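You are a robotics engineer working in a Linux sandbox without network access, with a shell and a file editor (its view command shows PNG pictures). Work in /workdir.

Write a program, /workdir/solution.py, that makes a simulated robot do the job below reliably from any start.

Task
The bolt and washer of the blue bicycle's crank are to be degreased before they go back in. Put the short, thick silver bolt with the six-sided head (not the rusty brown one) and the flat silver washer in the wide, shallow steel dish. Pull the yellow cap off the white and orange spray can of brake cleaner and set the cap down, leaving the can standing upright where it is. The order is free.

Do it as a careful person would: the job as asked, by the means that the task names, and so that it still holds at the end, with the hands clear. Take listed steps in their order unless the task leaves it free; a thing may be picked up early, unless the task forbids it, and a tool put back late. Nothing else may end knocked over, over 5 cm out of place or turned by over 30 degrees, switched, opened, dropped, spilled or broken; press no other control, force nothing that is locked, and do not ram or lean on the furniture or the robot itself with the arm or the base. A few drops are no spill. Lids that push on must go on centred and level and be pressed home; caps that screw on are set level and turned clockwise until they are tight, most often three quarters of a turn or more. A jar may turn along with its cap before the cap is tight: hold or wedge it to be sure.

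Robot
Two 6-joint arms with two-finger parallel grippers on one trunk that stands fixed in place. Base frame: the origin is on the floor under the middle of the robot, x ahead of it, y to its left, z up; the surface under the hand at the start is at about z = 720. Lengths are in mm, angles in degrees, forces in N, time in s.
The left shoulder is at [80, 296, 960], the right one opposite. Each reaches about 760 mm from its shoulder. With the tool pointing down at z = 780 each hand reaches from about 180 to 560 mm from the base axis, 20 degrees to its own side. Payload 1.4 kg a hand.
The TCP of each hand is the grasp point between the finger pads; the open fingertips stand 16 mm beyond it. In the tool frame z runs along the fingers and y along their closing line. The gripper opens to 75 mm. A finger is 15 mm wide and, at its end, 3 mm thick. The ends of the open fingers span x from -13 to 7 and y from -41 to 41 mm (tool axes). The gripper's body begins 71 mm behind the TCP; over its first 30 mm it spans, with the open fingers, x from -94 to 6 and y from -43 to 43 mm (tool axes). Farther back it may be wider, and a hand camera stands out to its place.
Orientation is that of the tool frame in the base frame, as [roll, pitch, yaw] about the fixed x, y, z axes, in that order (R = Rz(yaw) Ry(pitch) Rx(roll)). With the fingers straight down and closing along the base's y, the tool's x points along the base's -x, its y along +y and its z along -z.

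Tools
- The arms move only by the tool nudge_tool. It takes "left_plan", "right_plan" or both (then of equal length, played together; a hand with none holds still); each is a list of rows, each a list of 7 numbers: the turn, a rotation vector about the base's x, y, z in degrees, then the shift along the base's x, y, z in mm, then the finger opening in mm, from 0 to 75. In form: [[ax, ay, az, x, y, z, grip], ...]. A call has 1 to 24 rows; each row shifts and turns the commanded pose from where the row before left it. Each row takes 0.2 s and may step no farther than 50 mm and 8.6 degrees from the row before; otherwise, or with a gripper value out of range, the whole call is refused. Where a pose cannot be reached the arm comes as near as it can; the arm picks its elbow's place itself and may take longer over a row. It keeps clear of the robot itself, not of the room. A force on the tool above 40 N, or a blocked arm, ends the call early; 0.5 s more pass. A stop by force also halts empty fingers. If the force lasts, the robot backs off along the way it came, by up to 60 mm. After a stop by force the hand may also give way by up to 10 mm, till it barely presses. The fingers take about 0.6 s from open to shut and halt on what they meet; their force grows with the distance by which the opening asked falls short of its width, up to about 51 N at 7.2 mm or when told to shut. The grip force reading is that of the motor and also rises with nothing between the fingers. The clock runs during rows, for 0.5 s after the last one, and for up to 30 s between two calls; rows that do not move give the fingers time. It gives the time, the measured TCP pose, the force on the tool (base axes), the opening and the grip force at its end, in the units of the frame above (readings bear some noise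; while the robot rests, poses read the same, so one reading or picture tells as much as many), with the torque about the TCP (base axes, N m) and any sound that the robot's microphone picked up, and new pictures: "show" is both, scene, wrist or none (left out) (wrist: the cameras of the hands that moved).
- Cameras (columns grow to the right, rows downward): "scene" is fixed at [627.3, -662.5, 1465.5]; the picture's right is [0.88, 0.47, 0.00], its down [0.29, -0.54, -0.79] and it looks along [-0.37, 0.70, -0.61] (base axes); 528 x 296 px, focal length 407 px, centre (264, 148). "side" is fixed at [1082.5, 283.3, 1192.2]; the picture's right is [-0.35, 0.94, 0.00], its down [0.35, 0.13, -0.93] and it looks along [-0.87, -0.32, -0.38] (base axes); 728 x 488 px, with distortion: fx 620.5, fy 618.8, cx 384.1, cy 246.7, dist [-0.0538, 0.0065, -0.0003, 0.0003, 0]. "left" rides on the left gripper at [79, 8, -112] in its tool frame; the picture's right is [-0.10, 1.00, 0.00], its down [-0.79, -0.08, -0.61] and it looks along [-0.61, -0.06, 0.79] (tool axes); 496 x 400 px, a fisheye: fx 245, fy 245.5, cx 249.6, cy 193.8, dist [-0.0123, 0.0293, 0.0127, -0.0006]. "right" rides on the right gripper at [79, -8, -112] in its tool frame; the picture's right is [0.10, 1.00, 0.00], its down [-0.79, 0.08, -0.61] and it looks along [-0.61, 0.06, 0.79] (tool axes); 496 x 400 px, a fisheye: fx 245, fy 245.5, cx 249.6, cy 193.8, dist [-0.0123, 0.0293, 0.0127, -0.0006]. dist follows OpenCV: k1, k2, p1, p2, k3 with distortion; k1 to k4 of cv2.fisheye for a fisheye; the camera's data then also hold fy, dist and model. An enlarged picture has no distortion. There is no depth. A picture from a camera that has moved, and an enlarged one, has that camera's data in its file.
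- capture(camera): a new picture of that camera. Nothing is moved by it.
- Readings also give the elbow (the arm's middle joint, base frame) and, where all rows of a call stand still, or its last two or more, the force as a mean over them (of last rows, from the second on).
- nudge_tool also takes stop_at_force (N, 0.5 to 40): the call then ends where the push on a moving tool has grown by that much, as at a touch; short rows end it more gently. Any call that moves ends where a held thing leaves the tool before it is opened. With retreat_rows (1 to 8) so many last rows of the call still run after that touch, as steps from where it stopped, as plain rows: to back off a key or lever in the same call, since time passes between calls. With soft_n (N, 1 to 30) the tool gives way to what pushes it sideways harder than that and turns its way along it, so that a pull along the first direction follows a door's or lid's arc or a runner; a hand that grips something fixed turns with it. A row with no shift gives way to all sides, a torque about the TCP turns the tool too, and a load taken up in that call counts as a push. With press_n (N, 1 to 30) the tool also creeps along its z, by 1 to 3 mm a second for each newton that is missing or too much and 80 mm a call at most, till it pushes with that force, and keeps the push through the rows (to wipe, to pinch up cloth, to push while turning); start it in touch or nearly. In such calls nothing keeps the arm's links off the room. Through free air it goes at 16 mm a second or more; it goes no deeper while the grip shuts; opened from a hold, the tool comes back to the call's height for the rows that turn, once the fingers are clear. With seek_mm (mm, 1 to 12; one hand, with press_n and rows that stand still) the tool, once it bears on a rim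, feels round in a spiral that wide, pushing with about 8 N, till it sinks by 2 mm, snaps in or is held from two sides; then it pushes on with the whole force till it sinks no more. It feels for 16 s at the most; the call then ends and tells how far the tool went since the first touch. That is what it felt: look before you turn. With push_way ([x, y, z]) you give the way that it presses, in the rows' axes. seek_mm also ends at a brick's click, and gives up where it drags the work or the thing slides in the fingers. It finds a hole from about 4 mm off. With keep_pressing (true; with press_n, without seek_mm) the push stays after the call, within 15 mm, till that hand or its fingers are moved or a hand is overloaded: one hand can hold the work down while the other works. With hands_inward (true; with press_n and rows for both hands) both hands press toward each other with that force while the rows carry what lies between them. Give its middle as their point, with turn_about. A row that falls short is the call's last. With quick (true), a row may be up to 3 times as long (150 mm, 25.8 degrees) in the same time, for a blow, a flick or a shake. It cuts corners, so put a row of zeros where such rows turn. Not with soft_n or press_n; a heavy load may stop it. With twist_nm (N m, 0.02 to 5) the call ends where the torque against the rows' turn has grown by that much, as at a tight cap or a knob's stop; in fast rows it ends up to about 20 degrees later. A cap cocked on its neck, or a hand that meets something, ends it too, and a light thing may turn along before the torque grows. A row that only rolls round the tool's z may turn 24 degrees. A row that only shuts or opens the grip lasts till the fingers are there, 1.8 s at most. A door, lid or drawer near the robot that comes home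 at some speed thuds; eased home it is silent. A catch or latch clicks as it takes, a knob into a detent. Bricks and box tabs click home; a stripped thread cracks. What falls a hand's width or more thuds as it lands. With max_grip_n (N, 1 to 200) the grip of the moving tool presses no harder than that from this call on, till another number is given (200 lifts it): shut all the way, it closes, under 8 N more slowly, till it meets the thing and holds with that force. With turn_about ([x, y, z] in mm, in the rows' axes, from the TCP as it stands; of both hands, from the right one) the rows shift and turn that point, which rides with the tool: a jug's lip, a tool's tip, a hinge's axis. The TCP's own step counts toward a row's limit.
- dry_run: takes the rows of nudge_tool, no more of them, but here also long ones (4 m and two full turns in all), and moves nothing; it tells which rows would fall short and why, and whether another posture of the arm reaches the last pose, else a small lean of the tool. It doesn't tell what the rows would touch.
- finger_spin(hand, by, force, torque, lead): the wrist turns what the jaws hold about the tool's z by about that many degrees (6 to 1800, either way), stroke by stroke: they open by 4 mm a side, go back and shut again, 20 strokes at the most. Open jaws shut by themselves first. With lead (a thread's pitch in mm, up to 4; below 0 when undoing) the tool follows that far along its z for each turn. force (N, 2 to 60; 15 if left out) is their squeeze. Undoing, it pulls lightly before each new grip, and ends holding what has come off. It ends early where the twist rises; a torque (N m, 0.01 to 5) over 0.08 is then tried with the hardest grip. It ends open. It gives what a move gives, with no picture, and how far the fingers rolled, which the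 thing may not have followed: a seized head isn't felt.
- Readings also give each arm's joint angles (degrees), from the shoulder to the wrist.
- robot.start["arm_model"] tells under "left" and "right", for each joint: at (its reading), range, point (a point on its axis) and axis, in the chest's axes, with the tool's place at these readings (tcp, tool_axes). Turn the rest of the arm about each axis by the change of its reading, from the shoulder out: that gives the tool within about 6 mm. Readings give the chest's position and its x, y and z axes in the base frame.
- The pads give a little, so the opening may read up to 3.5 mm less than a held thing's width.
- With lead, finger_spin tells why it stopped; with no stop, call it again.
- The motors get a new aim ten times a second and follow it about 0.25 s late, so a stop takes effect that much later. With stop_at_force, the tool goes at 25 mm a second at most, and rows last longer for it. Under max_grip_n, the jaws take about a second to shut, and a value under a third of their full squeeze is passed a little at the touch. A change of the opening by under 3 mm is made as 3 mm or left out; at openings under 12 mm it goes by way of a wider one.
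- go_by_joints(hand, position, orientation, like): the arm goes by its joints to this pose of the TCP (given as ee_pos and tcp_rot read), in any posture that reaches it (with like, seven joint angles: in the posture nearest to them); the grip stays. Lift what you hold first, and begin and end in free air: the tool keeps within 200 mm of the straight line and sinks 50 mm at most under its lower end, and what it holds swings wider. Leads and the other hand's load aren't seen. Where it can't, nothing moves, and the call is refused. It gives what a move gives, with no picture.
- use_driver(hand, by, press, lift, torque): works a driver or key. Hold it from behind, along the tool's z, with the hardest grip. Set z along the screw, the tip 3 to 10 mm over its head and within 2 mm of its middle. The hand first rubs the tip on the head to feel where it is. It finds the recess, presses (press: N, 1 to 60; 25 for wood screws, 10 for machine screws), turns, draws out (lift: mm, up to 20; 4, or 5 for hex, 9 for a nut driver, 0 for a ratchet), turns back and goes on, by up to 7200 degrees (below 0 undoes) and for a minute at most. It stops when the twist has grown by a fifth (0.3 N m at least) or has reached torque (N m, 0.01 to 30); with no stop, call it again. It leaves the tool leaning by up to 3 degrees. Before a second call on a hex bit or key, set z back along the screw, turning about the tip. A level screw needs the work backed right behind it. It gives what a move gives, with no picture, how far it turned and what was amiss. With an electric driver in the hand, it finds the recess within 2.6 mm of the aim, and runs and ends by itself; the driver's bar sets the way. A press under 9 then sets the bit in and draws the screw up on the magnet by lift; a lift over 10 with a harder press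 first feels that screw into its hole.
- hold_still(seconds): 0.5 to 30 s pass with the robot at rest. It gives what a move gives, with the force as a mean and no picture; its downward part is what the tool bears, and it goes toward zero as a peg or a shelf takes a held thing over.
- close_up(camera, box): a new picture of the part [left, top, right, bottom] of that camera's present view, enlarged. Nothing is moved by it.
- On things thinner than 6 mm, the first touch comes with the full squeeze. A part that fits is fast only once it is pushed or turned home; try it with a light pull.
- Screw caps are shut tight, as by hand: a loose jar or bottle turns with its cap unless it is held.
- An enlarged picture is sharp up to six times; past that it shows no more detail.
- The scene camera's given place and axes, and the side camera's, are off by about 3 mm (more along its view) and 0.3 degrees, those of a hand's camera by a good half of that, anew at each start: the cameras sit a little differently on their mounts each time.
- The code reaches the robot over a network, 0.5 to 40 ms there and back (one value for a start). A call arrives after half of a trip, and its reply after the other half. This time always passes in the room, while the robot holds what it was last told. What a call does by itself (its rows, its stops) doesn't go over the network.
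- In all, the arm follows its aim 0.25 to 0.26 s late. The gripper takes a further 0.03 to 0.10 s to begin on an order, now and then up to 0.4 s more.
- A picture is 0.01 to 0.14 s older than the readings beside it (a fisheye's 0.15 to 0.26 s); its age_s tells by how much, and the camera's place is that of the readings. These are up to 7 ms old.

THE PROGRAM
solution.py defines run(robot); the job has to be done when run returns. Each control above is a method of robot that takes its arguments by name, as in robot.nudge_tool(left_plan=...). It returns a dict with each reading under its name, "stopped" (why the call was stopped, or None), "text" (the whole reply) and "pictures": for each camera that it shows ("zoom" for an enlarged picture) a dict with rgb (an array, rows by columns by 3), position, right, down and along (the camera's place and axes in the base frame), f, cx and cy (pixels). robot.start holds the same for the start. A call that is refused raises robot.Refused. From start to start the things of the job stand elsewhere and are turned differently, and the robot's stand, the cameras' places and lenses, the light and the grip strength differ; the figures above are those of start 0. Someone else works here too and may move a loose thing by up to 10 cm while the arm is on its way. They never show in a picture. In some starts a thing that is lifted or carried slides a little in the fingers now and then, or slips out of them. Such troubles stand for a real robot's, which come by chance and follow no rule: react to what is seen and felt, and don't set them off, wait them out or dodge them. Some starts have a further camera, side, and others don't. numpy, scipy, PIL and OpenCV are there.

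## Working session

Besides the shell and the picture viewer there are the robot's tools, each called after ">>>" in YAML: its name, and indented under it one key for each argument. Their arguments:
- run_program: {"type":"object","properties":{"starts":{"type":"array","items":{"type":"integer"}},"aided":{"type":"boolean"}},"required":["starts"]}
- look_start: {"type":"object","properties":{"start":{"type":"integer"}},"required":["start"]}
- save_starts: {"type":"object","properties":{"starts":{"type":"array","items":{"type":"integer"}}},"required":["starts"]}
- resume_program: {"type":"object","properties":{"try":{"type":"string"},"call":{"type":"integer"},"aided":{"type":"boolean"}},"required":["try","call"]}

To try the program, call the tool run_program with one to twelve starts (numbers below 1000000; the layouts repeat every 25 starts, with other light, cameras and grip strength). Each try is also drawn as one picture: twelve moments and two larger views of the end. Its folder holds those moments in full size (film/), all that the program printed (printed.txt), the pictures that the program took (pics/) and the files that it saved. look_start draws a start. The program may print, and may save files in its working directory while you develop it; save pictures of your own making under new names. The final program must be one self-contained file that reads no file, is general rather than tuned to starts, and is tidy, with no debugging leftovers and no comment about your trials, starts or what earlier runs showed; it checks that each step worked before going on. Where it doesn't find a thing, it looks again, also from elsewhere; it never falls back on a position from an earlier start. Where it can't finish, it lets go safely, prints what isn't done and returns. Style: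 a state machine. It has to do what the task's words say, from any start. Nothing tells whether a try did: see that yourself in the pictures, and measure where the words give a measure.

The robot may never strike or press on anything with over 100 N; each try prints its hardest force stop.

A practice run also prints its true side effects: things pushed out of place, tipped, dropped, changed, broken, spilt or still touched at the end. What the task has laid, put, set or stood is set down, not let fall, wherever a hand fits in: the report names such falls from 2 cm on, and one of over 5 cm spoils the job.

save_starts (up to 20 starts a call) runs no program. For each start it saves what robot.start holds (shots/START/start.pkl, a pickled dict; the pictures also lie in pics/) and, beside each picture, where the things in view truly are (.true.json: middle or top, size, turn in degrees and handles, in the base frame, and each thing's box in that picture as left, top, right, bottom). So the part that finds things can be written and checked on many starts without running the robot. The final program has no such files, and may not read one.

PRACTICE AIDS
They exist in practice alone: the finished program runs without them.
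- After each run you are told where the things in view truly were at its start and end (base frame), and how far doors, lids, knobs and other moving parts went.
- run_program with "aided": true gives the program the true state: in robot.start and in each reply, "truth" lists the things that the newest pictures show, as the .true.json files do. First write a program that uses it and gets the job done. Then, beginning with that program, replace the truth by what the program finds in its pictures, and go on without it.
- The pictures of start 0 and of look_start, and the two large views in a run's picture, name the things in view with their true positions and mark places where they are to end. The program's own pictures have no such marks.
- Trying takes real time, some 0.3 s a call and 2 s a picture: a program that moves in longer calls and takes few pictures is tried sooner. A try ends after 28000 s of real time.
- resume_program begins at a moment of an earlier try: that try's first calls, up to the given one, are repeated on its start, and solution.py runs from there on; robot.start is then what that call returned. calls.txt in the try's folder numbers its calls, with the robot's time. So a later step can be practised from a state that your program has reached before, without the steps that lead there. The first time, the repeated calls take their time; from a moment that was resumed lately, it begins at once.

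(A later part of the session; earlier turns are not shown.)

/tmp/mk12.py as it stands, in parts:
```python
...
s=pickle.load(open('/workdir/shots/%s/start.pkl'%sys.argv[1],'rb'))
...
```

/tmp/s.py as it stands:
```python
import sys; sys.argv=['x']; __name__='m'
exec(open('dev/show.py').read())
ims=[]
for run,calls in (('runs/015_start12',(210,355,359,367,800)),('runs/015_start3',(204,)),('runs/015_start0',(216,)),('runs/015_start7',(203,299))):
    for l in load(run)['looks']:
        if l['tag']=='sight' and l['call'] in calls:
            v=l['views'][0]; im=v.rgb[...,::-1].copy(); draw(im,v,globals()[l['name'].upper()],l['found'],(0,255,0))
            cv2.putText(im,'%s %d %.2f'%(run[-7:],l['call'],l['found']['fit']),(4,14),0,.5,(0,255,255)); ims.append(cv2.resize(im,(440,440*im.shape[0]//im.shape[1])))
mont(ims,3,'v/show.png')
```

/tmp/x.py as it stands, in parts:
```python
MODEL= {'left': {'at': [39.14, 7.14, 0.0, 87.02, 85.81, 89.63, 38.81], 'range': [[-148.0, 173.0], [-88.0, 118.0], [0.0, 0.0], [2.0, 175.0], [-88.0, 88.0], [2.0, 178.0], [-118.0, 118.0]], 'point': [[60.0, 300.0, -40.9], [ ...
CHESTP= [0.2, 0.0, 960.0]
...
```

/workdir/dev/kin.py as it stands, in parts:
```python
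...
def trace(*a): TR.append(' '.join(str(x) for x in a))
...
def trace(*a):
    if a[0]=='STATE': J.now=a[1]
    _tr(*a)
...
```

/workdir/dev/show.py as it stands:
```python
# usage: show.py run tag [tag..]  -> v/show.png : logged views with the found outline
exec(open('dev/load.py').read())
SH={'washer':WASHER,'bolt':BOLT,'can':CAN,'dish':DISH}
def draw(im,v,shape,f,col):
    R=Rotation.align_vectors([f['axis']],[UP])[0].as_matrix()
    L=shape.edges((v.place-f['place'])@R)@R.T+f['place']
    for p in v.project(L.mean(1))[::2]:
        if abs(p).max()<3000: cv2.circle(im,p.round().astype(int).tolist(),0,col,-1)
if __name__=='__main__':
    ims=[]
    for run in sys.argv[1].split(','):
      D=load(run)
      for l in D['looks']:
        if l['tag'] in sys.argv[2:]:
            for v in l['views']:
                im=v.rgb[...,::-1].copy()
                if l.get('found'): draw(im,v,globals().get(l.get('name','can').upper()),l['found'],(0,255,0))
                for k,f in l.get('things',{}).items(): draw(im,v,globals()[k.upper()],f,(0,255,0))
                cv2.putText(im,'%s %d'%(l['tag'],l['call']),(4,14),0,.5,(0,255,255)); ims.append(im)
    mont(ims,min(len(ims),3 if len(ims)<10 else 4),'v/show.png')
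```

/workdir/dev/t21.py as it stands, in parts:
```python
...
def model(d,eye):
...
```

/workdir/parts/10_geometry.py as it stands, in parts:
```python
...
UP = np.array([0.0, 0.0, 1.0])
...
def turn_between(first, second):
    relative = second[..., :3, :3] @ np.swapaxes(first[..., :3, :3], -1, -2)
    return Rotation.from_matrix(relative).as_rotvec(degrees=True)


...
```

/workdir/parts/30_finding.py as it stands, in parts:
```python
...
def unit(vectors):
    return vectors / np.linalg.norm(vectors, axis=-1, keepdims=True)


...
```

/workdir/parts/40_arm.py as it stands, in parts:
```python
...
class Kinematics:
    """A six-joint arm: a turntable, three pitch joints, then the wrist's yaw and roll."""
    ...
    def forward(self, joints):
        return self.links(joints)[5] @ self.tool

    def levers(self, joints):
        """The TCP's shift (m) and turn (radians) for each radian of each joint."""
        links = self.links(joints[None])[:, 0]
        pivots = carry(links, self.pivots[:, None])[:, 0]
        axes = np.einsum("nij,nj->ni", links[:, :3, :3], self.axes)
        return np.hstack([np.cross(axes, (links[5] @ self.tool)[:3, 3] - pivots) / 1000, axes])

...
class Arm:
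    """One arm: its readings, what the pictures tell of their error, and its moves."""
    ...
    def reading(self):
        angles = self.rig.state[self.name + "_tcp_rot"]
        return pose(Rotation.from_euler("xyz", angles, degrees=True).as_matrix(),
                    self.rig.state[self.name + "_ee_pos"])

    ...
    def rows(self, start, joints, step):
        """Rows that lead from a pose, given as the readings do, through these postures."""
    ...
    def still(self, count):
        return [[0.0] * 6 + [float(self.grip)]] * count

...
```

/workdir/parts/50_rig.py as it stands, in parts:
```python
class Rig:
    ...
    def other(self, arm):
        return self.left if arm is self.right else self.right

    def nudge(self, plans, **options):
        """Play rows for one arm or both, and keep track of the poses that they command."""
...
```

```bash
cd /workdir && cat dev/e12_base.py; echo ------; cat dev/e13.py; echo ------; cat dev/harness.py; echo -----; cat dev/build.sh; ls dev; ls runs | tail -20
```

```text
class MiniRig(Rig):
    def __init__(s,robot):
        s.robot,s.state=robot,dict(robot.start)
        s.left,s.right=[Arm.__new__(Arm) for _ in range(2)]; s.arms=(s.left,s.right)
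        for a,n in zip(s.arms,("left","right")):
            a.rig,a.name,a.side=s,n,1 if n=="left" else -1
            a.model=Kinematics(MODEL[n],np.array(CHESTP)); a.offsets,a.frame=np.zeros(6),np.eye(4); a.sightings=[]
            a.aim,a.grip,a.load=a.modelled,0.0,np.zeros((0,4))
def show(rig,tag):
    st=rig.state
    print(tag,*["| %s %s %s F%s M%s w%.1f"%(n[0],np.array(st[n+"_ee_pos"]),np.array(st[n+"_tcp_rot"]),np.array(st[n+"_ft_force"]),np.array(st[n+"_moment"]),st[n+"_gripper_width"]) for n in("left","right")], st["stopped"] or "", [l for l in st["text"].splitlines() if "heard" in l or "press" in l])
def wrench(arm,joints,force,torque):
    links=arm.model.links(joints[None])[:,0]
    axes=np.einsum("nij,nj->ni",links[:,:3,:3],arm.model.axes)
    asked=joints+np.degrees((arm.model.levers(joints)@force+axes@torque)/arm.STIFFNESS)
    return arm.rows(arm.aim,asked[None],10.0)+arm.still(1)
------
def MAIN(robot):
    rig=MiniRig(robot); holder,arm=rig.left,rig.right
    show(rig,"start")
    hj,aj=holder.joints,arm.joints
    way=unit(arm.reading[:3,2]*(1,1,0)); side=np.cross(UP,way)
    axis={"roll":way,"nroll":-way,"pitch":side,"npitch":-side,"twist":UP}[MODE]
    for f,t in [(2,0),(4,0)]+[(4,t) for t in np.arange(0.1,1.21,0.1)]:
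        plans={holder:wrench(holder,hj,-(f+1)*UP,-t*axis),arm:wrench(arm,aj,f*UP,t*axis)}
        n=max(map(len,plans.values())); plans={a:r+a.still(n-len(r)) for a,r in plans.items()}
        rig.nudge(plans); show(rig,"f%.0f t%.1f"%(f,t))
        if "pop" in rig.state["text"]: break
    r=robot.hold_still(seconds=1); rig.state.update(r); show(rig,"after")
------


# ---- development harness
import pickle, time, traceback
np.set_printoptions(suppress=True, linewidth=220, precision=2)
LOG = {"looks": []}
TRACE = []
CALLS = [0, 0.0]
def trace(*a):
    TRACE.append("[%d %.0f] " % (CALLS[0], CALLS[1]) + " ".join("%.2f" % x if isinstance(x, float) else str(x) for x in a))
Found.__repr__ = lambda f: "<%s%s fit %.2f>" % (f.place.round(1), "" if f.axis[2] > .99 else f.axis.round(2), f.fit)
def keep(tag, **what):
    LOG["looks"].append(dict(tag=tag, call=CALLS[0], **what))
def strip(o):
    if isinstance(o, View): return ("View", dict(o.__dict__))
    if isinstance(o, Found): return dict(o.__dict__)
    if isinstance(o, dict): return {k: strip(v) for k, v in o.items()}
    if isinstance(o, (list, tuple)): return [strip(v) for v in o]
    return o
class Spy:
    def __init__(self, robot):
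        self._r = robot; self.start = robot.start; self.Refused = robot.Refused
    def __getattr__(self, name):
        f = getattr(self._r, name)
        def call(**k):
            r = f(**k); CALLS[0] += 1
            if "time" in r: CALLS[1] = r["time"]
            if name == "nudge_tool":
                for s in ("left", "right"):
                    if s + "_plan" in k:
                        extra = [l for l in r["text"].splitlines() if any(w in l for w in ("sound", "hear", "short", "left the"))]
                        trace("   nudge", s, len(k[s + "_plan"]), np.array(r[s + "_ee_pos"]), "F", np.array(r[s + "_ft_force"]), "w", r[s + "_gripper_width"], "g", r[s + "_grasp_force"], r["stopped"] or "", *extra)
            if r.get("truth"): LOG.setdefault("truth", []).append((CALLS[0], r["truth"]))
            return r
        return call
MAIN = run
def run(robot):
    t0 = time.time()
    try:
        MAIN(Spy(robot))
    except Exception:
        print(traceback.format_exc()[-1500:])
    finally:
        open("trace.txt", "w").write("\n".join(TRACE) + "\n")
        pickle.dump(strip(LOG), open("log.pkl", "wb"))
        print("calls %d, robot time %.0f, real %.0f, cpu %.0f" % (CALLS[0], CALLS[1], time.time() - t0, time.process_time()))
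-----
#!/bin/bash
# dev/build.sh [final] [extra.py]
cd /workdir
if [ "$1" = final ]; then cat parts/*.py | grep -v '#DBG$' > solution.py
else cat parts/*.py dev/harness.py $1 > solution.py; fi
python3 -m py_compile solution.py && wc -l solution.py
base.py
build.sh
e1.py
e10.py
e11.py
e12.py
e12_base.py
e13.py
e14.py
e15.py
e2.py
e3.py
e4.py
e5.py
e6.py
e7.py
e8.py
e9.py
edit.py
harness.py
kin.py
load.py
model19.py
model30.py
model7.py
mont.py
pinchstat.py
reg.py
show.py
show2.py
t1.py
t10.py
t11.py
t12.py
t13.py
t14.py
t15.py
t16.py
t17.py
t18.py
t19.py
t2.py
t20.py
t21.py
t22.py
t23.py
t24.py
t25.py
t26.py
t27.py
t28.py
t29.py
t3.py
t30.py
t31.py
t32.py
t33.py
t34.py
t35.py
t36.py
t37.py
t38.py
t39.py
t4.py
t40.py
t41.py
t42.py
t43.py
t5.py
t6.py
t7.py
t8.py
t9.py
024_start3
025_start16
025_start19
025_start21
025_start30
025_start5
025_start7
026_start7
027_start7
028_start30
029_start30
030_start30
031_start105
031_start106
031_start107
031_start110
031_start111
031_start112
031_start116
031_start119
```

```bash
cd /workdir && for s in 107 106 116; do echo == $s; grep -n -E "STATE (grip_cap|pull_cap|recover|lift_cap|hold_can)|TROUBLE|pulled|option" runs/031_start$s/trace.txt | tail -22; done; sed -n 255,300p runs/031_start107/calls.txt
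```

```text
== 107
53:[84 41] option left 329.26 [383.84  14.14 736.89 -41.45  10.     0.  ]
54:[84 41] option right 299.12 [381.72  11.79 737.11  44.09  30.     0.  ]
167:[145 124] option left -inf [ 557.32 -216.97  744.5  -136.22    0.      0.  ]
168:[145 124] option right 290.39 [ 551.48 -218.66  745.61    9.39   30.      0.  ]
286:[210 188] option left 264.87 [656.5   -8.84 822.   -72.    79.     0.  ] [656.69 -29.18 886.87  72.    85.     0.  ]
287:[210 188] option right 263.88 [655.78 -29.5  822.    68.    79.     0.  ] [656.69  -9.42 886.87 -72.    85.     0.  ]
313:[227 236] STATE hold_can
351:[245 254] STATE grip_cap
389:[263 274] STATE pull_cap
416:[289 299] TROUBLE the cap does not come off
417:[289 299] STATE recover
488:[371 348] option left 255.59 [641.24  -9.63 822.   -76.    79.     0.  ] [639.33 -29.67 890.58  64.    70.     0.  ]
489:[371 348] option right 270.55 [641.24 -30.97 822.    76.    79.     0.  ] [641.39 -10.22 886.87 -76.    85.     0.  ]
501:[377 360] STATE hold_can
545:[399 381] STATE grip_cap
583:[417 401] STATE pull_cap
593:[426 412] pulled 0.25 [10.99 -2.86 47.82]
594:[426 412] STATE lift_cap
== 106
53:[85 40] option left 329.70 [373.81 118.11 736.89 -30.11  10.     0.  ]
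54:[85 40] option right 296.15 [372.09 115.46 737.11  53.1   30.     0.  ]
171:[148 124] option left 324.81 [ 394.2  -167.89  745.61  -54.47   30.      0.  ]
172:[148 124] option right 291.13 [ 392.44 -173.72  745.61   20.81   30.      0.  ]
288:[214 184] option left 292.15 [475.5  -20.74 822.   -72.    79.     0.  ] [479.23 -40.7  894.26  92.    50.     0.  ]
289:[214 184] option right 293.88 [476.99 -42.03 822.    80.    79.     0.  ] [479.89 -21.75 894.26 -96.    50.     0.  ]
306:[224 227] STATE hold_can
344:[242 246] STATE grip_cap
386:[262 266] STATE pull_cap
413:[288 290] TROUBLE the cap does not come off
414:[288 290] STATE recover
482:[364 340] option left 287.49 [515.52 -31.21 822.   -88.    79.     0.  ] [514.91 -51.65 894.26  84.    50.     0.  ]
483:[364 340] option right 283.10 [514.75 -53.14 822.    84.    79.     0.  ] [515.53 -31.71 888.18 -88.    80.     0.  ]
495:[370 352] STATE hold_can
533:[388 372] STATE grip_cap
571:[406 389] STATE pull_cap
581:[415 398] pulled 0.25 [ 2.39  6.92 18.5 ]
582:[415 398] STATE lift_cap
== 116
53:[83 38] option left 318.67 [239.6  152.47 736.51 -89.45   5.     0.  ]
54:[83 38] option right 305.53 [239.54 150.39 737.25  88.35  25.     0.  ]
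167:[144 123] option left 317.19 [ 364.82 -108.64  745.75  -53.3    25.      0.  ]
168:[144 123] option right 305.20 [ 363.15 -114.7   745.61   31.43   30.      0.  ]
278:[205 180] option left 286.98 [510.62  73.99 822.   -88.    79.     0.  ] [509.3   53.34 893.5   80.    55.     0.  ]
279:[205 180] option right 293.33 [509.85  52.06 822.    84.    79.     0.  ] [511.33  72.5  894.26 -92.    50.     0.  ]
296:[215 223] STATE hold_can
336:[234 243] STATE grip_cap
376:[253 261] STATE pull_cap
402:[278 286] TROUBLE a move was stopped: stopped in row 2 (right hand): the arm was blocked; the commanded pose is now the measured one
403:[278 286] STATE recover
463:[352 330] option left 287.03 [509.85  73.94 822.   -84.    79.     0.  ] [510.65  52.94 892.63  88.    60.     0.  ]
464:[352 330] option right 282.14 [511.38  52.01 822.    92.    79.     0.  ] [509.18  73.33 888.18 -80.    80.     0.  ]
477:[359 347] STATE hold_can
517:[378 367] STATE grip_cap
557:[397 385] STATE pull_cap
565:[404 392] pulled 0.17 [ 0.11  3.73 15.68]
566:[404 392] STATE lift_cap
255 265.5 s nudge_tool
256 266.6 s nudge_tool
257 267.7 s nudge_tool
258 268.8 s nudge_tool
259 269.8 s nudge_tool
260 270.7 s nudge_tool
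261 271.6 s nudge_tool
262 272.5 s nudge_tool
263 273.8 s nudge_tool
264 275.1 s nudge_tool
265 276.6 s nudge_tool
266 277.5 s nudge_tool
267 278.4 s nudge_tool
268 279.4 s nudge_tool
269 280.3 s nudge_tool
270 281.2 s nudge_tool
271 282.1 s nudge_tool
272 283.0 s nudge_tool
273 283.9 s nudge_tool
274 284.8 s nudge_tool
275 285.8 s nudge_tool
276 286.7 s nudge_tool
277 287.6 s nudge_tool
278 288.6 s nudge_tool
279 289.5 s nudge_tool
280 290.4 s nudge_tool
281 291.3 s nudge_tool
282 292.2 s nudge_tool
283 293.1 s nudge_tool
284 294.1 s nudge_tool
285 295.0 s nudge_tool
286 295.9 s nudge_tool
287 296.8 s nudge_tool
288 297.7 s nudge_tool
289 298.6 s nudge_tool
290 299.9 s nudge_tool
291 301.3 s nudge_tool
292 302.6 s nudge_tool
293 305.1 s nudge_tool
294 306.4 s nudge_tool
295 307.7 s nudge_tool
296 310.2 s nudge_tool
297 310.2 s capture
298 310.3 s capture
299 310.4 s capture
300 310.5 s capture
```

```bash
cd /workdir && sed -n 384,424p runs/031_start107/trace.txt; echo; sed -n 578,596p runs/031_start107/trace.txt; echo; sed -n 382,418p runs/031_start106/trace.txt; echo;  sed -n 566,583p runs/031_start106/trace.txt; cat dev/e14.py dev/e15.py | head -60
```

```text
[261 272]    nudge right 2 [674.9 -25.1 873.7] F [-7.6 -1.6  0.6] w 74.90 g 0.10 
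[261 272] creep right [ 0.24  2.11 -0.36] [-0.4   0.42 -0.28]
[262 272]    nudge right 2 [674.7 -22.7 874. ] F [-7.5 -2.2  1.8] w 74.90 g 0.10 
[262 272] creep right [ 0.46 -0.31 -0.68] [-0.4   0.46 -0.19]
[263 274]    nudge right 3 [675.3 -22.3 873.8] F [-7.2 -1.6  1.4] w 64.60 g 52.20 
[263 274] STATE pull_cap
[264 275]    nudge left 4 [660.2  -9.9 822.5] F [-0.8  0.2  2.5] w 65.00 g 51.70 
[265 277]    nudge right 5 [676.1 -23.1 875. ] F [ 0.2  0.1 -5.1] w 64.60 g 51.20 
[266 278]    nudge left 2 [660.1  -9.7 822. ] F [-6.2  1.8  4.3] w 65.00 g 52.10 
[267 278]    nudge right 2 [675.8 -23.1 875.2] F [ 7.1  0.5 -4.5] w 64.60 g 52.00 
[268 279]    nudge left 2 [660.3  -9.4 821.6] F [-4.9  1.8  6. ] w 65.00 g 52.10 
[269 280]    nudge right 2 [675.6 -22.5 875.8] F [11.9  2.4 -7.6] w 64.60 g 52.10 
[270 281]    nudge left 2 [660.4  -9.5 821.3] F [ 2.1 -0.3  5.4] w 65.00 g 51.90 
[271 282]    nudge right 2 [675.8 -22.8 875.8] F [-1.4  0.  -6.9] w 64.60 g 52.20 
[272 283]    nudge left 2 [660.5  -9.3 821.4] F [-6.9  1.8  6.9] w 65.00 g 51.70 
[273 284]    nudge right 2 [675.7 -23.1 875.6] F [ 3.3  0.8 -5.3] w 64.60 g 51.40 
[274 285]    nudge left 2 [660.5  -9.7 821.6] F [-2.4  1.1  6.4] w 65.00 g 52.30 
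[275 286]    nudge right 2 [675.7 -22.9 875.5] F [ 1.5  0.  -6.3] w 64.60 g 51.90 
[276 287]    nudge left 2 [660.5  -9.8 821.6] F [-3.   1.3  5.7] w 65.00 g 52.10 
[277 288]    nudge right 2 [675.7 -23.4 875.4] F [ 2.1  1.1 -6.6] w 64.60 g 52.00 
[278 289]    nudge left 2 [660.6 -10.1 821.7] F [-3.4  2.   6.7] w 65.00 g 51.70 
[279 290]    nudge right 2 [675.3 -22.6 875. ] F [-6.3 -1.4 -5.1] w 64.60 g 52.30 
[280 290]    nudge left 2 [660.8  -9.8 822. ] F [ 1.1 -0.1  5. ] w 65.00 g 51.90 
[281 291]    nudge right 2 [675.5 -23.1 875.2] F [ 0.9 -0.2 -6.3] w 64.60 g 51.70 
[282 292]    nudge left 2 [660.8  -9.6 822. ] F [-5.5  1.7  5.9] w 65.00 g 51.50 
[283 293]    nudge right 2 [675.4 -23.2 875.3] F [ 4.4  0.4 -6. ] w 64.60 g 51.40 
[284 294]    nudge left 2 [661.   -9.6 822. ] F [-3.1  1.3  6.5] w 65.00 g 51.20 
[285 295]    nudge right 2 [675.4 -23.3 875.2] F [ 2.9  0.2 -7.3] w 64.60 g 51.30 
[286 296]    nudge left 2 [661.   -9.8 822.1] F [-6.3  2.   5.7] w 65.00 g 52.00 
[287 297]    nudge right 2 [675.2 -23.4 875.2] F [ 3.4  0.6 -5.9] w 64.60 g 51.50 
[288 298]    nudge left 2 [661.3  -9.8 822.5] F [0.6 0.5 6.4] w 65.00 g 51.80 
[289 299]    nudge right 2 [675.  -23.1 875.8] F [ 5.3  1.6 -6.4] w 64.60 g 51.90 
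[289 299] TROUBLE the cap does not come off
[289 299] STATE recover
[290 300]    nudge right 4 [675.1 -23.6 875.6] F [ 5.5  1.1 -5.9] w 64.60 g 51.70 
[291 301]    nudge left 4 [660.3 -10.5 824.3] F [-2.1  1.2  1.1] w 65.00 g 51.80 
[292 303]    nudge left 3 [660.5 -10.7 824.6] F [ 1.4 -0.2 -0.3] w 74.90 g 0.40 
[293 305]    nudge left 10 [638.7  48.3 828.2] F [ 5.5 -1.  -2.4] w 74.90 g 0.20 
[294 306]    nudge right 4 [672.4 -23.5 876.2] F [-1.7  0.   1.1] w 64.60 g 51.50 
[295 308]    nudge right 3 [672.4 -24.3 876.5] F [ 0.3 -0.6  0.5] w 74.60 g 0.30 
[296 310]    nudge right 10 [650.2 -84.5 882.8] F [ 6.2  1.  -2.2] w 74.60 g 0.20 

[415 398]    nudge left 2 [643.9  -8.1 885. ] F [-7.   2.1  1. ] w 74.90 g 0.10 
[415 398] creep left [ 0.61 -1.84 -0.44] [-0.09  0.58  0.13]
[416 399]    nudge left 2 [644.9 -10.3 885.1] F [-6.6  2.1  1.5] w 74.90 g 0.00 
[416 399] creep left [-0.39  0.34 -0.52] [-0.09  0.58  0.13]
[417 401]    nudge left 3 [645.  -10.4 884.8] F [-7.   2.8  1.6] w 64.60 g 51.90 
[417 401] STATE pull_cap
[418 402]    nudge right 4 [656.9 -26.  812.7] F [-4.6 -0.6  2.3] w 65.30 g 51.40 
[419 404]    nudge left 5 [645.3 -10.4 886.3] F [-0.8  2.1 -2.4] w 64.60 g 52.30 
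[420 405]    nudge right 3 [656.5 -25.9 812.5] F [1.  0.3 2.9] w 65.30 g 51.80 
[421 406]    nudge left 3 [645.7 -10.2 887. ] F [ 3.1 -1.  -4.1] w 64.60 g 52.20 
[422 407]    nudge right 3 [656.3 -25.7 812.1] F [2.3 0.3 4.8] w 65.30 g 51.80 
[423 408]    nudge left 3 [645.9 -10.4 887.5] F [ 6.2 -1.7 -5.6] w 64.60 g 52.20 
[424 409]    nudge right 3 [656.3 -26.2 811.6] F [2.6 0.5 6.3] w 65.30 g 51.70  heard: pop
[425 410]    nudge left 3 [656.2 -13.1 932. ] F [-1.7  0.1 -0.7] w 64.60 g 52.50 
[426 412]    nudge right 5 [656.9 -25.7 812.9] F [-4.9 -1.3  2. ] w 65.30 g 51.80 
[426 412] pulled 0.25 [10.99 -2.86 47.82]
[426 412] STATE lift_cap
[426 412] creep left [-10.99   2.86  20.18] [ 2.01 10.91  0.42]
[427 413]    nudge left 3 [651.2 -11.9 943.3] F [ 3.8 -0.7 -2. ] w 64.60 g 52.30 

[260 264] creep left [-0.56 -0.99  0.49] [ 0.43 -0.54 -0.02]
[261 264]    nudge left 2 [475.4 -22.3 902.4] F [-2.9  0.8  0.1] w 75.00 g 0.10 
[261 264] creep left [0.01 0.3  0.63] [ 0.43 -0.53 -0.02]
[262 266]    nudge left 3 [475.9 -22.4 902.4] F [-2.   1.2  1.6] w 64.60 g 51.00 
[262 266] STATE pull_cap
[263 267]    nudge right 3 [486.  -39.1 809. ] F [ 2.  -0.4  2.1] w 65.30 g 50.70 
[264 268]    nudge left 3 [477.  -22.3 903.9] F [ 3.2 -0.8 -1. ] w 64.60 g 51.00 
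[265 269]    nudge right 2 [485.9 -39.4 808.4] F [-2.3 -0.8  5.1] w 65.30 g 51.10 
[266 270]    nudge left 2 [476.9 -22.5 904.1] F [ 0.   0.9 -2.1] w 64.60 g 50.90 
[267 271]    nudge right 2 [485.2 -38.6 808.1] F [-0.4  0.4  5.2] w 65.30 g 50.30 
[268 272]    nudge left 2 [477.2 -22.  904.2] F [ 1.6  0.4 -3.9] w 64.60 g 51.30 
[269 272]    nudge right 2 [485.3 -39.1 808.2] F [-2.5  0.6  6.3] w 65.30 g 50.70 
[270 273]    nudge left 2 [477.3 -22.2 904.5] F [ 0.  -1.  -5.4] w 64.60 g 50.70 
[271 274]    nudge right 2 [485.3 -38.8 808.2] F [-2.3 -0.3  5.6] w 65.30 g 50.30 
[272 275]    nudge left 2 [477.3 -22.2 904.6] F [-3.2  1.5 -6.1] w 64.60 g 51.00 
[273 276]    nudge right 2 [485.3 -38.7 808.1] F [-1.5 -0.3  6.9] w 65.30 g 50.80 
[274 277]    nudge left 2 [477.4 -22.2 904.4] F [-8.4  2.7 -8.1] w 64.60 g 51.20 
[275 278]    nudge right 2 [485.1 -38.7 808.1] F [-1.3 -1.1  7.2] w 65.30 g 50.90 
[276 279]    nudge left 2 [477.7 -22.8 904.6] F [-3.   2.4 -5.2] w 64.60 g 50.50 
[277 280]    nudge right 2 [485.  -38.8 807.8] F [-1.  -0.8  6.6] w 65.30 g 51.10 
[278 281]    nudge left 2 [478.1 -21.7 905. ] F [-2.4 -0.3 -5.4] w 64.60 g 51.20 
[279 282]    nudge right 2 [484.8 -38.8 807.8] F [0.7 0.1 5.9] w 65.30 g 50.50 
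[280 282]    nudge left 2 [478.2 -21.7 905. ] F [-1.1 -0.3 -4.4] w 64.60 g 51.20 
[281 283]    nudge right 2 [484.9 -39.  807.4] F [-0.6 -0.5  7.7] w 65.30 g 50.70 
[282 284]    nudge left 2 [478.3 -21.7 905.1] F [-0.9 -0.3 -5.4] w 64.60 g 51.10 
[283 285]    nudge right 2 [484.5 -38.7 807.2] F [ 0.4 -0.4  5.2] w 65.30 g 50.90 
[284 286]    nudge left 2 [478.8 -21.6 905.2] F [-4.5  1.1 -6. ] w 64.60 g 50.20 
[285 287]    nudge right 2 [484.2 -38.6 806.9] F [ 0.7 -0.3  6.3] w 65.30 g 50.40 
[286 288]    nudge left 2 [478.8 -21.9 905.4] F [-0.5  0.3 -5.5] w 64.60 g 51.30 
[287 289]    nudge right 2 [484.  -38.7 806.8] F [ 0.9 -1.2  6.4] w 65.30 g 50.90 
[288 290]    nudge left 2 [478.8 -22.  905.4] F [-3.   1.  -6.5] w 64.60 g 50.80 
[288 290] TROUBLE the cap does not come off
[288 290] STATE recover
[289 291]    nudge left 4 [478.9 -22.  905.4] F [-2.6  0.9 -6.5] w 64.60 g 51.00 
[290 293]    nudge right 8 [494.5 -40.6 810.4] F [-1.2 -0.6  0.2] w 65.30 g 50.70 
[291 294]    nudge right 3 [494.1 -40.9 810.5] F [-0.1 -0.6  1.1] w 75.00 g 0.10 
[292 297]    nudge right 10 [ 481.2 -102.2  822.1] F [ 2.3  1.8 -2.3] w 75.00 g 0.00 

[404 387]    nudge right 2 [514.  -58.1 887.3] F [-5.3 -1.7  0. ] w 75.00 g 0.00 
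[404 387] creep right [0.38 2.9  0.11] [-0.32 -0.15 -0.09]
[405 388]    nudge right 2 [513.9 -55.9 887.4] F [-3.3 -1.7 -0.2] w 75.00 g 0.10 
[405 388] creep right [0.51 0.65 0.01] [-0.35 -0.22 -0.17]
[406 389]    nudge right 3 [514.7 -54.7 887.5] F [-5.1 -1.7  0.4] w 64.50 g 51.10 
[406 389] STATE pull_cap
[407 390]    nudge left 3 [507.  -27.9 828.9] F [-2.1  0.3  3.2] w 65.10 g 50.80 
[408 392]    nudge right 4 [514.7 -54.7 888. ] F [-1.4 -1.3 -1.9] w 64.50 g 50.90 
[409 393]    nudge left 2 [506.8 -28.2 828.6] F [ 1.1 -0.7  4.3] w 65.10 g 50.90 
[410 394]    nudge right 2 [514.8 -54.9 888.1] F [-1.1 -1.  -3.3] w 64.50 g 50.60 
[411 394]    nudge left 2 [507.1 -27.6 828.5] F [-2.4  0.3  6. ] w 65.10 g 50.90 
[412 395]    nudge right 2 [514.6 -54.4 888.2] F [-4.6 -0.7 -4.9] w 64.50 g 50.90 
[413 396]    nudge left 2 [507.1 -27.9 828.2] F [-0.2  0.4  5.9] w 65.10 g 51.00  heard: pop
[414 397]    nudge right 2 [517.6 -47.7 905.4] F [ 3.8 -0.4 -0.3] w 64.50 g 51.20 
[415 398]    nudge left 3 [506.2 -28.8 828.9] F [1.  0.2 2.1] w 65.10 g 50.30 
[415 398] pulled 0.25 [ 2.39  6.92 18.5 ]
[415 398] STATE lift_cap
[415 398] creep right [-2.39 -6.92 49.5 ] [-2.99  0.66 -0.3 ]
def MAIN(robot):
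    rig=MiniRig(robot); arm=rig.left; arm.grip=38.0
    arm.aim=arm.modelled
    def sh(tag):
        st=rig.state; print(tag,np.array(st["left_ee_pos"]),np.array(st["left_ft_force"]),st["left_gripper_width"],st["left_grasp_force"],st["stopped"] or "")
    sh("start")
    if DOWN: arm.play(arm.rows(arm.model.forward((arm.joints+np.degrees(arm.model.levers(arm.joints)@(-3*UP)/arm.STIFFNESS))[None])[0],(arm.joints+np.degrees(arm.model.levers(arm.joints)@(-DOWN*UP)/arm.STIFFNESS))[None],10.)+arm.still(1)); sh("down")
    for g,n,o in STEPS:
        arm.grip=g; arm.play(arm.still(n),**o); sh("grip %s"%g)
def MAIN(robot):
    rig=MiniRig(robot); arm=rig.left; arm.grip=38.0
    def sh(tag):
        st=rig.state; print(tag,np.array(st["left_ee_pos"]),np.array(st["left_ft_force"]),st["left_gripper_width"],st["left_grasp_force"],st["stopped"] or "")
        pic=robot.close_up(camera="left",box=[200,90,310,200])["pictures"]["zoom"]["rgb"]; ims.append(cv2.resize(pic[...,2::-1],(400,400)))
    ims=[]; sh("start")
    for g in (27,23,19.5,16,12):
        arm.grip=g; arm.play(arm.still(3)); sh("grip %s"%g)
    cv2.imwrite("strip.png",np.vstack([np.hstack(ims[:3]),np.hstack(ims[3:])]))
```

```bash
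cd /workdir && cat /tmp/mk12.py; for s in 107 106 116 119; do python3 /tmp/mk12.py $s > dev/model$s.py; done
cat > dev/e12_base.py <<'EOF'
class MiniRig(Rig):
    def __init__(s,robot):
        s.robot,s.state=robot,dict(robot.start); s.sounds=set()
        s.left,s.right=[Arm.__new__(Arm) for _ in range(2)]; s.arms=(s.left,s.right)
        for a,n in zip(s.arms,("left","right")):
            a.rig,a.name,a.side=s,n,1 if n=="left" else -1
            a.model=Kinematics(MODEL[n],np.array(CHESTP)); a.offsets,a.frame=np.zeros(6),np.eye(4); a.sightings=[]
            a.aim,a.grip,a.load=a.modelled,0.0,np.zeros((0,4))
def show(rig,tag):
    st=rig.state
    print(tag,*["| %s %s %s F%s off%.0f"%(n[0],np.array(st[n+"_ee_pos"]),np.array(st[n+"_tcp_rot"]),np.array(st[n+"_ft_force"]),np.linalg.norm((a.aim-a.modelled)[:3,3])) for a,n in zip(rig.arms,("left","right"))], st["stopped"] or "", [l for l in st["text"].splitlines() if "heard" in l or "press" in l] or "")
def asked(arm,joints,force,torque=0*UP):
    return joints+np.degrees(arm.model.levers(joints)@np.r_[force,torque]/arm.STIFFNESS)
def both(rig,loads):
    plans={a:a.rows(a.aim,asked(a,*l)[None],10.0)+a.still(1) for a,l in loads.items()}
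    n=max(map(len,plans.values())); rig.nudge({a:r+a.still(n-len(r)) for a,r in plans.items()})
def setup(robot):
    rig=MiniRig(robot); holder=min(rig.arms,key=lambda a:a.reading[2,3]); arm=rig.other(holder)
    hj,aj=holder.joints,arm.joints
    holder.aim=holder.model.forward(asked(holder,hj,-3*UP)[None])[0]
    arm.aim=arm.model.forward(asked(arm,aj,3*UP)[None])[0]
    way=unit(arm.reading[:3,2]*(1,1,0)); side=np.cross(UP,way)
    return rig,holder,arm,hj,aj,way,side
EOF
cat > /tmp/exp.py <<'EOF'
def MAIN(robot):
    rig,holder,arm,hj,aj,way,side=setup(robot)
    show(rig,"start")
    for f in np.arange(4,14.1,0.5):
        both(rig,{holder:(hj,-min(f,7)*UP),arm:(aj,f*UP)}); show(rig,"f%.1f"%f)
        if "pop" in rig.sounds: break
EOF
cat dev/model107.py dev/e12_base.py /tmp/exp.py > /tmp/x.py; dev/build.sh /tmp/x.py; sed -n 372,402p runs/031_start116/trace.txt
```

```text
import pickle,sys,json
s=pickle.load(open('/workdir/shots/%s/start.pkl'%sys.argv[1],'rb'))
print("MODEL=",repr(json.loads(json.dumps(s['arm_model'],default=lambda o:o.tolist()))))
print("CHESTP=",repr([float(x) for x in s['chest position']]))
1874 solution.py
[251 259] creep left [ 2.24 -1.3   0.94] [ 0.52 -0.64  0.26]
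[252 260]    nudge left 2 [512.9  65.8 892.9] F [-6.2  2.  -0.3] w 75.00 g 0.10 
[252 260] creep left [-0.07  0.42  0.11] [ 0.54 -0.31  0.3 ]
[253 261]    nudge left 3 [513.8  66.2 892.7] F [-3.2  0.9  0.6] w 64.50 g 55.50 
[253 261] STATE pull_cap
[254 262]    nudge right 4 [521.6  45.7 807. ] F [1.8 0.9 3.1] w 65.00 g 56.10 
[255 264]    nudge left 4 [514.1  66.1 893.7] F [-2.5  0.8 -1.8] w 64.50 g 55.80 
[256 265]    nudge right 3 [521.6  45.7 806.7] F [-1.6 -1.   4.3] w 65.00 g 55.50 
[257 266]    nudge left 2 [514.5  66.4 894.1] F [ 2.2 -1.7 -3.2] w 64.50 g 55.70 
[258 267]    nudge right 3 [521.2  45.7 806.2] F [0.8 0.2 5.8] w 65.00 g 55.80 
[259 268]    nudge left 2 [514.5  66.1 894.2] F [-5.1  0.7 -5.5] w 64.50 g 55.70 
[260 269]    nudge right 3 [521.2  45.3 805.8] F [ 1.3 -0.1  6. ] w 65.00 g 56.30 
[261 270]    nudge left 2 [515.   66.8 894.6] F [-2.5 -0.2 -6.7] w 64.50 g 55.90 
[262 271]    nudge right 2 [521.2  45.3 805.7] F [-0.3 -0.3  5.4] w 65.00 g 55.80 
[263 272]    nudge left 2 [515.4  67.  895. ] F [ 4.2 -0.9 -5.4] w 64.50 g 55.30 
[264 272]    nudge right 2 [521.4  45.  805.7] F [ 0.  -0.7  6.2] w 65.00 g 55.60 
[265 273]    nudge left 2 [515.3  66.7 894.7] F [-1.1  0.8 -6.1] w 64.50 g 55.80 
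[266 274]    nudge right 2 [521.2  45.3 805.7] F [-0.3  0.3  5.2] w 65.00 g 56.30 
[267 275]    nudge left 2 [515.3  66.4 894.7] F [-4.2  1.4 -6.2] w 64.50 g 55.90 
[268 276]    nudge right 2 [521.2  45.1 805.6] F [-0.3 -0.1  6.2] w 65.00 g 56.10 
[269 277]    nudge left 2 [515.8  66.8 894.7] F [ 0.4 -0.3 -4.5] w 64.50 g 55.70 
[270 278]    nudge right 2 [520.6  45.7 805.5] F [1.5 0.4 5. ] w 65.00 g 55.70 
[271 279]    nudge left 2 [515.7  66.4 894.8] F [ 1.9  0.3 -4.1] w 64.50 g 55.80 
[272 280]    nudge right 2 [520.7  45.2 805.3] F [2.1 0.2 5.6] w 65.00 g 56.00 
[273 281]    nudge left 2 [515.9  66.4 894.9] F [-0.4  0.3 -5.7] w 64.50 g 56.00 
[274 282]    nudge right 2 [520.6  45.1 804.7] F [-2.2 -1.2  7. ] w 65.00 g 55.90 
[275 282]    nudge left 2 [516.2  66.7 895. ] F [ 3.  -0.6 -3.5] w 64.50 g 56.00 
[276 283]    nudge right 2 [520.5  45.  804.7] F [-0.5  0.   6.7] w 65.00 g 55.90 
[277 284]    nudge left 2 [516.3  66.4 895.4] F [ 9.6 -1.3 -3.9] w 64.50 g 56.20 
[278 286]    nudge right 2 [522.   45.8 807.3] F [ 0.   0.1 -0.2] w 65.00 g 55.50 stopped in row 2 (right hand): the arm was blocked; the commanded pose is now the measured one
[278 286] TROUBLE a move was stopped: stopped in row 2 (right hand): the arm was blocked; the commanded pose is now the measured one
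```

>>> resume_program:
  try: "031_start107"
  call: 265

```text
start 107: the program ran to its end; ended at 284 s after 8 calls; force stops 0; side effects: lubricant can is still touched; lubricant can/cap is still touched; picture: runs/033_start107/film.png
truly, at the start (base frame, mm): crank bolt middle [559.0, -217.0, 732.0], turned 20.0 degrees; parts dish middle [471.0, 198.0, 741.0], turned 155.0 degrees; 22 mm washer middle [389.0, 15.0, 721.0], turned 23.0 degrees; brake cleaner can middle [666.0, -16.0, 801.0], turned 120.0 degrees; open tin middle [380.0, -540.0, 757.0], turned -90.0 degrees; pedal middle [463.0, -691.0, 730.0], turned -10.0 degrees; pedal platform middle [460.0, -704.0, 730.0], turned to 0.0 degrees (shut 0.0, open 360.0); lid middle [666.0, -16.0, 873.0], turned 120.0 degrees
truly, at the end (base frame, mm): crank bolt middle [475.0, 208.0, 742.0], turned 119.0 degrees; parts dish middle [471.0, 198.0, 741.0], turned 155.0 degrees; 22 mm washer middle [453.0, 196.0, 735.0], turned 44.0 degrees; brake cleaner can middle [667.0, -17.0, 801.0], turned 120.0 degrees; lid middle [678.0, -13.0, 922.0], turned 121.0 degrees; steel pin middle [779.0, 1.0, 723.0], turned -177.0 degrees; screwdriver middle [758.0, 161.0, 728.0], turned -152.0 degrees; crank dust cap middle [842.0, 34.0, 724.0], turned -90.0 degrees; 10 mm spanner middle [830.0, 78.0, 723.0], turned 152.0 degrees; crank dust cap middle [850.0, 100.0, 724.0], turned -90.0 degrees; pliers handle middle [727.0, -214.0, 725.0], turned to 0.0 degrees (shut 0.0, open 28.0); socket wrench middle [853.0, -72.0, 730.0], turned -168.0 degrees; black pliers middle [725.0, -225.0, 725.0], turned 10.0 degrees; rusty bolt middle [913.0, 51.0, 726.0], turned -90.0 degrees; steel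 pipe middle [897.0, -134.0, 732.0], turned -157.0 degrees; pliers handle middle [718.0, -270.0, 726.0], turned to 0.0 degrees (shut 0.0, open 28.0)
truly, parts that move: pedal platform turns from 0 (shut) to 360 (open) degrees: 0 at the start, 0 to 0 on the way, 0 at the end; pliers handle turns from 0 (shut) to 28 (open) degrees: 0 at the start, 0 to 0 on the way, 0 at the end; pliers handle turns from 0 (shut) to 28 (open) degrees: 0 at the start, 0 to 0 on the way, 0 at the end; pliers handle turns from 0 (shut) to 28 (open) degrees: 0 at the start, 0 to 0 on the way, 0 at the end
start | l [660.3  -9.7 822.4] [-158.8   78.4  130.4] F[0.1 1.7 3.2] off30 | r [675.9 -23.1 875.1] [-170.3   84.   -99. ] F[ 0.6 -0.9 -3.4] off30  
f4.0 | l [660.1  -9.8 821.9] [-158.8   78.3  130.3] F[-0.4  0.7  5.1] off40 | r [675.9 -23.2 875.5] [-170.6   84.1  -99.3] F[ 6.   1.3 -4.7] off39  
f4.5 | l [660.3  -9.5 821.9] [-158.8   78.2  130.4] F[0.1 0.3 4.7] off45 | r [676.4 -24.1 875.9] [-170.1   84.1  -98.9] F[ 4.4 -0.2 -7.2] off44  
f5.0 | l [660.3  -9.4 821.5] [-158.7   78.2  130.6] F[-1.3  0.6  4.6] off50 | r [676.2 -23.3 875.8] [-169.5   84.2  -98.3] F[10.5  2.3 -7.8] off49  
f5.5 | l [660.3  -9.7 821.1] [-159.2   78.1  130. ] F[-5.7  2.3  5.6] off55 | r [676.3 -23.  875.7] [-169.2   84.1  -98. ] F[-0.8  0.4 -5.8] off54  
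f6.0 | l [660.3  -9.5 821.1] [-159.    78.1  130.2] F[-4.4  1.1  5.5] off60 | r [676.4 -23.1 875.9] [-168.8   84.1  -97.5] F[ 0.6  0.  -6.6] off58  
f6.5 | l [660.1  -9.5 820.8] [-158.7   78.   130.5] F[-2.7  1.5  7.7] off64 | r [676.6 -23.3 876. ] [-168.4   84.1  -97.2] F[ 2.4  0.4 -6.8] off63  
f7.0 | l [660.3  -9.6 820.6] [-158.9   78.2  130.5] F[ 1.  -1.2  6. ] off69 | r [676.5 -23.  876.2] [-167.7   84.1  -96.5] F[ 2.4  0.9 -7.1] off68  
f7.5 | l [660.3  -9.6 820.4] [-159.1   78.2  130.3] F[ 1.  -0.4  6.6] off69 | r [686.4 -19.8 923.1] [-100.    81.5  -28.5] F[ 6.7  1.4 -2.3] off25  ['heard: pop']
calls 8, robot time 284, real 10, cpu 1
```

```bash
cd /workdir && for r in runs/0{19,20,21,22,23,24,25,31}_start*; do [ -f $r/trace.txt ] || continue; python3 - $r <<'EOF'
import sys,re
L=open(sys.argv[1]+"/trace.txt").read().splitlines()
idx=[i for i,l in enumerate(L) if "STATE pull_cap" in l]
for i in idx:
    seq=[]
    for l in L[i+1:]:
        if "STATE" in l: break
        seq.append(l)
    nud=[l for l in seq if "nudge" in l]
    k=next((n for n,l in enumerate(nud) if "pop" in l),None)
    end=[l for l in seq if "pulled" in l or "TROUBLE" in l]
    def fz(l): return float(re.search(r"F \[(.*?)\]",l).group(1).split()[2])
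    pos=re.search(r"\d \[(.*?)\] F",nud[0]).group(1)
    pre=nud[:k] if k is not None else nud
    print(sys.argv[1][5:],"pos",pos,"n",len(nud),"pop@",k,"Fz puller",[fz(l) for l in pre if fz(l)<0][-5:],"|",end[0][10:70] if end else "")
EOF
done
```

```text
019_start1 pos 486.4 -83.7 831.  n 8 pop@ 6 Fz puller [-1.5, -4.7, -6.5] | pulled 7.50 [  9.92 -12.78  40.06]
019_start19 pos 455.7 -28.9 812.8 n 10 pop@ 9 Fz puller [-1.3, -3.6, -4.3, -7.8] | pulled 9.00 [12.27 10.49 25.25]
019_start21 pos 490.3 -45.4 816.4 n 14 pop@ 12 Fz puller [-3.7, -4.4, -7.1, -7.5, -9.2] | pulled 12.00 [11.75 13.02 38.41]
019_start21 pos 490.5 -45.3 817.  n 4 pop@ None Fz puller [-0.4, -2.0] | pulled 4.50 [ 5.24  3.27 10.4 ]
019_start23 pos 442.7 -74.4 823.5 n 12 pop@ 10 Fz puller [-2.6, -4.4, -5.9, -6.4, -7.5] | pulled 10.50 [ 9.23 13.51 34.09]
019_start5 pos 667.3 -47.1 828.4 n 2 pop@ 1 Fz puller [] | pulled 3.00 [ 3.84 -1.62 21.87]
019_start9 pos 421.2  -1.3 807.5 n 12 pop@ 10 Fz puller [-2.2, -1.9, -1.4, -5.0, -6.3] |  pulled 10.50 [ 6.46 16.12 33.26]
022_start1 pos 484.7 -83.2 827.1 n 10 pop@ 9 Fz puller [-2.3, -4.5, -7.4, -8.4] | pulled 9.00 [ 5.82 -9.06 32.01]
022_start16 pos 523.   47.7 806.5 n 10 pop@ 9 Fz puller [-2.3, -3.6, -3.5, -6.9] | pulled 9.00 [ 11.05 -11.99  33.49]
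022_start19 pos 456.  -32.7 813.4 n 12 pop@ 10 Fz puller [-2.2, -5.1, -5.6, -6.8, -8.1] | pulled 10.50 [10.05 13.68 35.26]
022_start21 pos 489.4 -47.8 816.5 n 10 pop@ 8 Fz puller [-0.2, -2.4, -4.3, -5.6] | pulled 9.00 [ 7.54 11.31 29.43]
022_start5 pos 683.9 -31.5 807.2 n 6 pop@ 5 Fz puller [-2.8, -4.8] | pulled 6.00 [ 4.81  0.73 29.59]
022_start5 pos 682.7 -32.9 809.  n 2 pop@ None Fz puller [-1.9] | pulled 3.00 [ 3.87  6.86 21.59]
022_start9 pos 422.1  -2.7 808.5 n 10 pop@ 9 Fz puller [-1.8, -5.0, -6.3, -7.0] | pulled 9.00 [ 5.72 12.07 31.18]
025_start16 pos 522.1  46.2 807.7 n 8 pop@ 6 Fz puller [-2.9, -4.8, -5.5] | pulled 7.50 [10.7  -9.15 28.79]
025_start19 pos 455.9 -32.2 815.1 n 14 pop@ 13 Fz puller [-4.6, -6.2, -7.0, -7.4, -11.6] | pulled 12.00 [12.96 15.65 39.34]
025_start21 pos 473.5 -72.  831.7 n 4 pop@ 3 Fz puller [-1.7] | pulled 4.50 [ 4.22 -3.58 10.53]
025_start30 pos 665.9 -48.6 830.2 n 10 pop@ None Fz puller [-3.6, -3.7, -5.9, -7.3] | TROUBLE a move was stopped: stopped in row 3 (left hand): th
025_start30 pos 684.5 -28.4 810.  n 7 pop@ None Fz puller [-1.5, -3.1, -5.1, -1.7] | TROUBLE a move was stopped: stopped in row 3 (left hand): th
025_start30 pos 667.  -49.  829.5 n 10 pop@ 9 Fz puller [-4.2, -4.8, -6.8, -7.8] | pulled 9.00 [ 8.22 -5.08 96.6 ]
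025_start5 pos 665.3 -50.5 828.2 n 8 pop@ 7 Fz puller [-3.4, -5.7, -7.5] | pulled 7.50 [ 7.97 -3.73 66.15]
025_start7 pos 660.5 -10.1 822.2 n 11 pop@ None Fz puller [-4.8, -6.5, -8.3, -8.3, -0.1] | TROUBLE a move was stopped: stopped in row 3 (left hand): th
025_start7 pos 672.6 -25.6 813.5 n 11 pop@ 10 Fz puller [-3.3, -4.0, -6.4, -8.5, -9.1] | TROUBLE a move was stopped: stopped in row 3 (right hand): t
031_start105 pos 667.3 -48.6 831.7 n 9 pop@ 7 Fz puller [-2.3, -3.0, -2.1] | pulled 0.25 [10.47 -4.   59.57]
031_start106 pos 486.  -39.1 809.  n 26 pop@ None Fz puller [-4.4, -5.4, -6.0, -5.5, -6.5] | TROUBLE the cap does not come off
031_start106 pos 507.  -27.9 828.9 n 9 pop@ 6 Fz puller [-1.9, -3.3, -4.9] | pulled 0.25 [ 2.39  6.92 18.5 ]
031_start107 pos 660.2  -9.9 822.5 n 26 pop@ None Fz puller [-6.3, -6.0, -7.3, -5.9, -6.4] | TROUBLE the cap does not come off
031_start107 pos 656.9 -26.  812.7 n 9 pop@ 6 Fz puller [-2.4, -4.1, -5.6] | pulled 0.25 [10.99 -2.86 47.82]
031_start111 pos 556.6 -45.8 827.7 n 5 pop@ None Fz puller [-1.5, -0.2] | pulled 0.08 [ 3.9   4.33 10.48]
031_start112 pos 613.7  15.2 824.1 n 7 pop@ 4 Fz puller [-3.3, -5.2] | pulled 0.17 [14.94 -5.66 33.54]
031_start116 pos 521.6  45.7 807.  n 25 pop@ None Fz puller [-4.1, -5.7, -3.5, -3.9, -0.2] | TROUBLE a move was stopped: stopped in row 2 (right hand): t
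031_start116 pos 514.7  64.8 819.9 n 7 pop@ 5 Fz puller [-2.8, -1.8] | pulled 0.17 [ 0.11  3.73 15.68]
031_start119 pos 455.9 -29.8 816.8 n 26 pop@ None Fz puller [-6.1, -4.3, -4.8, -6.4, -5.8] | TROUBLE the cap does not come off
031_start119 pos 405.9 -48.7 836.  n 9 pop@ 7 Fz puller [-4.4, -4.3, -3.6] | pulled 0.25 [ 10.62 -10.19  23.33]
```

```bash
cd /workdir && cat > /tmp/exp.py <<'EOF'
def offs(a,want):
    f=a.model.forward(want[None])[0]
    return "dj %s dx %.0f drot %.1f"%(want-a.joints, np.linalg.norm((f-a.modelled)[:3,3]), np.linalg.norm(turn_between(a.modelled,f)))
def MAIN(robot):
    rig,holder,arm,hj,aj,way,side=setup(robot)
    both(rig,{arm:(aj,0*UP)})
    for name,loads in (("force",[(-f*UP,0*UP) for f in np.arange(5,25,0.5)]),("roll",[(-4*UP,-t*way) for t in np.arange(0.4,4,0.1)]),("force again",[(-f*UP,0*UP) for f in np.arange(5,25,0.5)])):
        last=""
        try:
            for l in loads:
                now="%s %s "%(l[0],l[1])+offs(holder,asked(holder,hj,*l))
                both(rig,{holder:(hj,*l)})
                last=now+" F%s"%rig.state[holder.name+"_ft_force"]
        except Trouble as t:
            print(name,"\n ok  ",last,"\n stop",now,t)
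        rig.nudge({holder:holder.still(2)})
    print(rig.state["text"])
EOF
cat dev/model107.py dev/e12_base.py /tmp/exp.py > /tmp/x.py; dev/build.sh /tmp/x.py
```

```text
1885 solution.py
```

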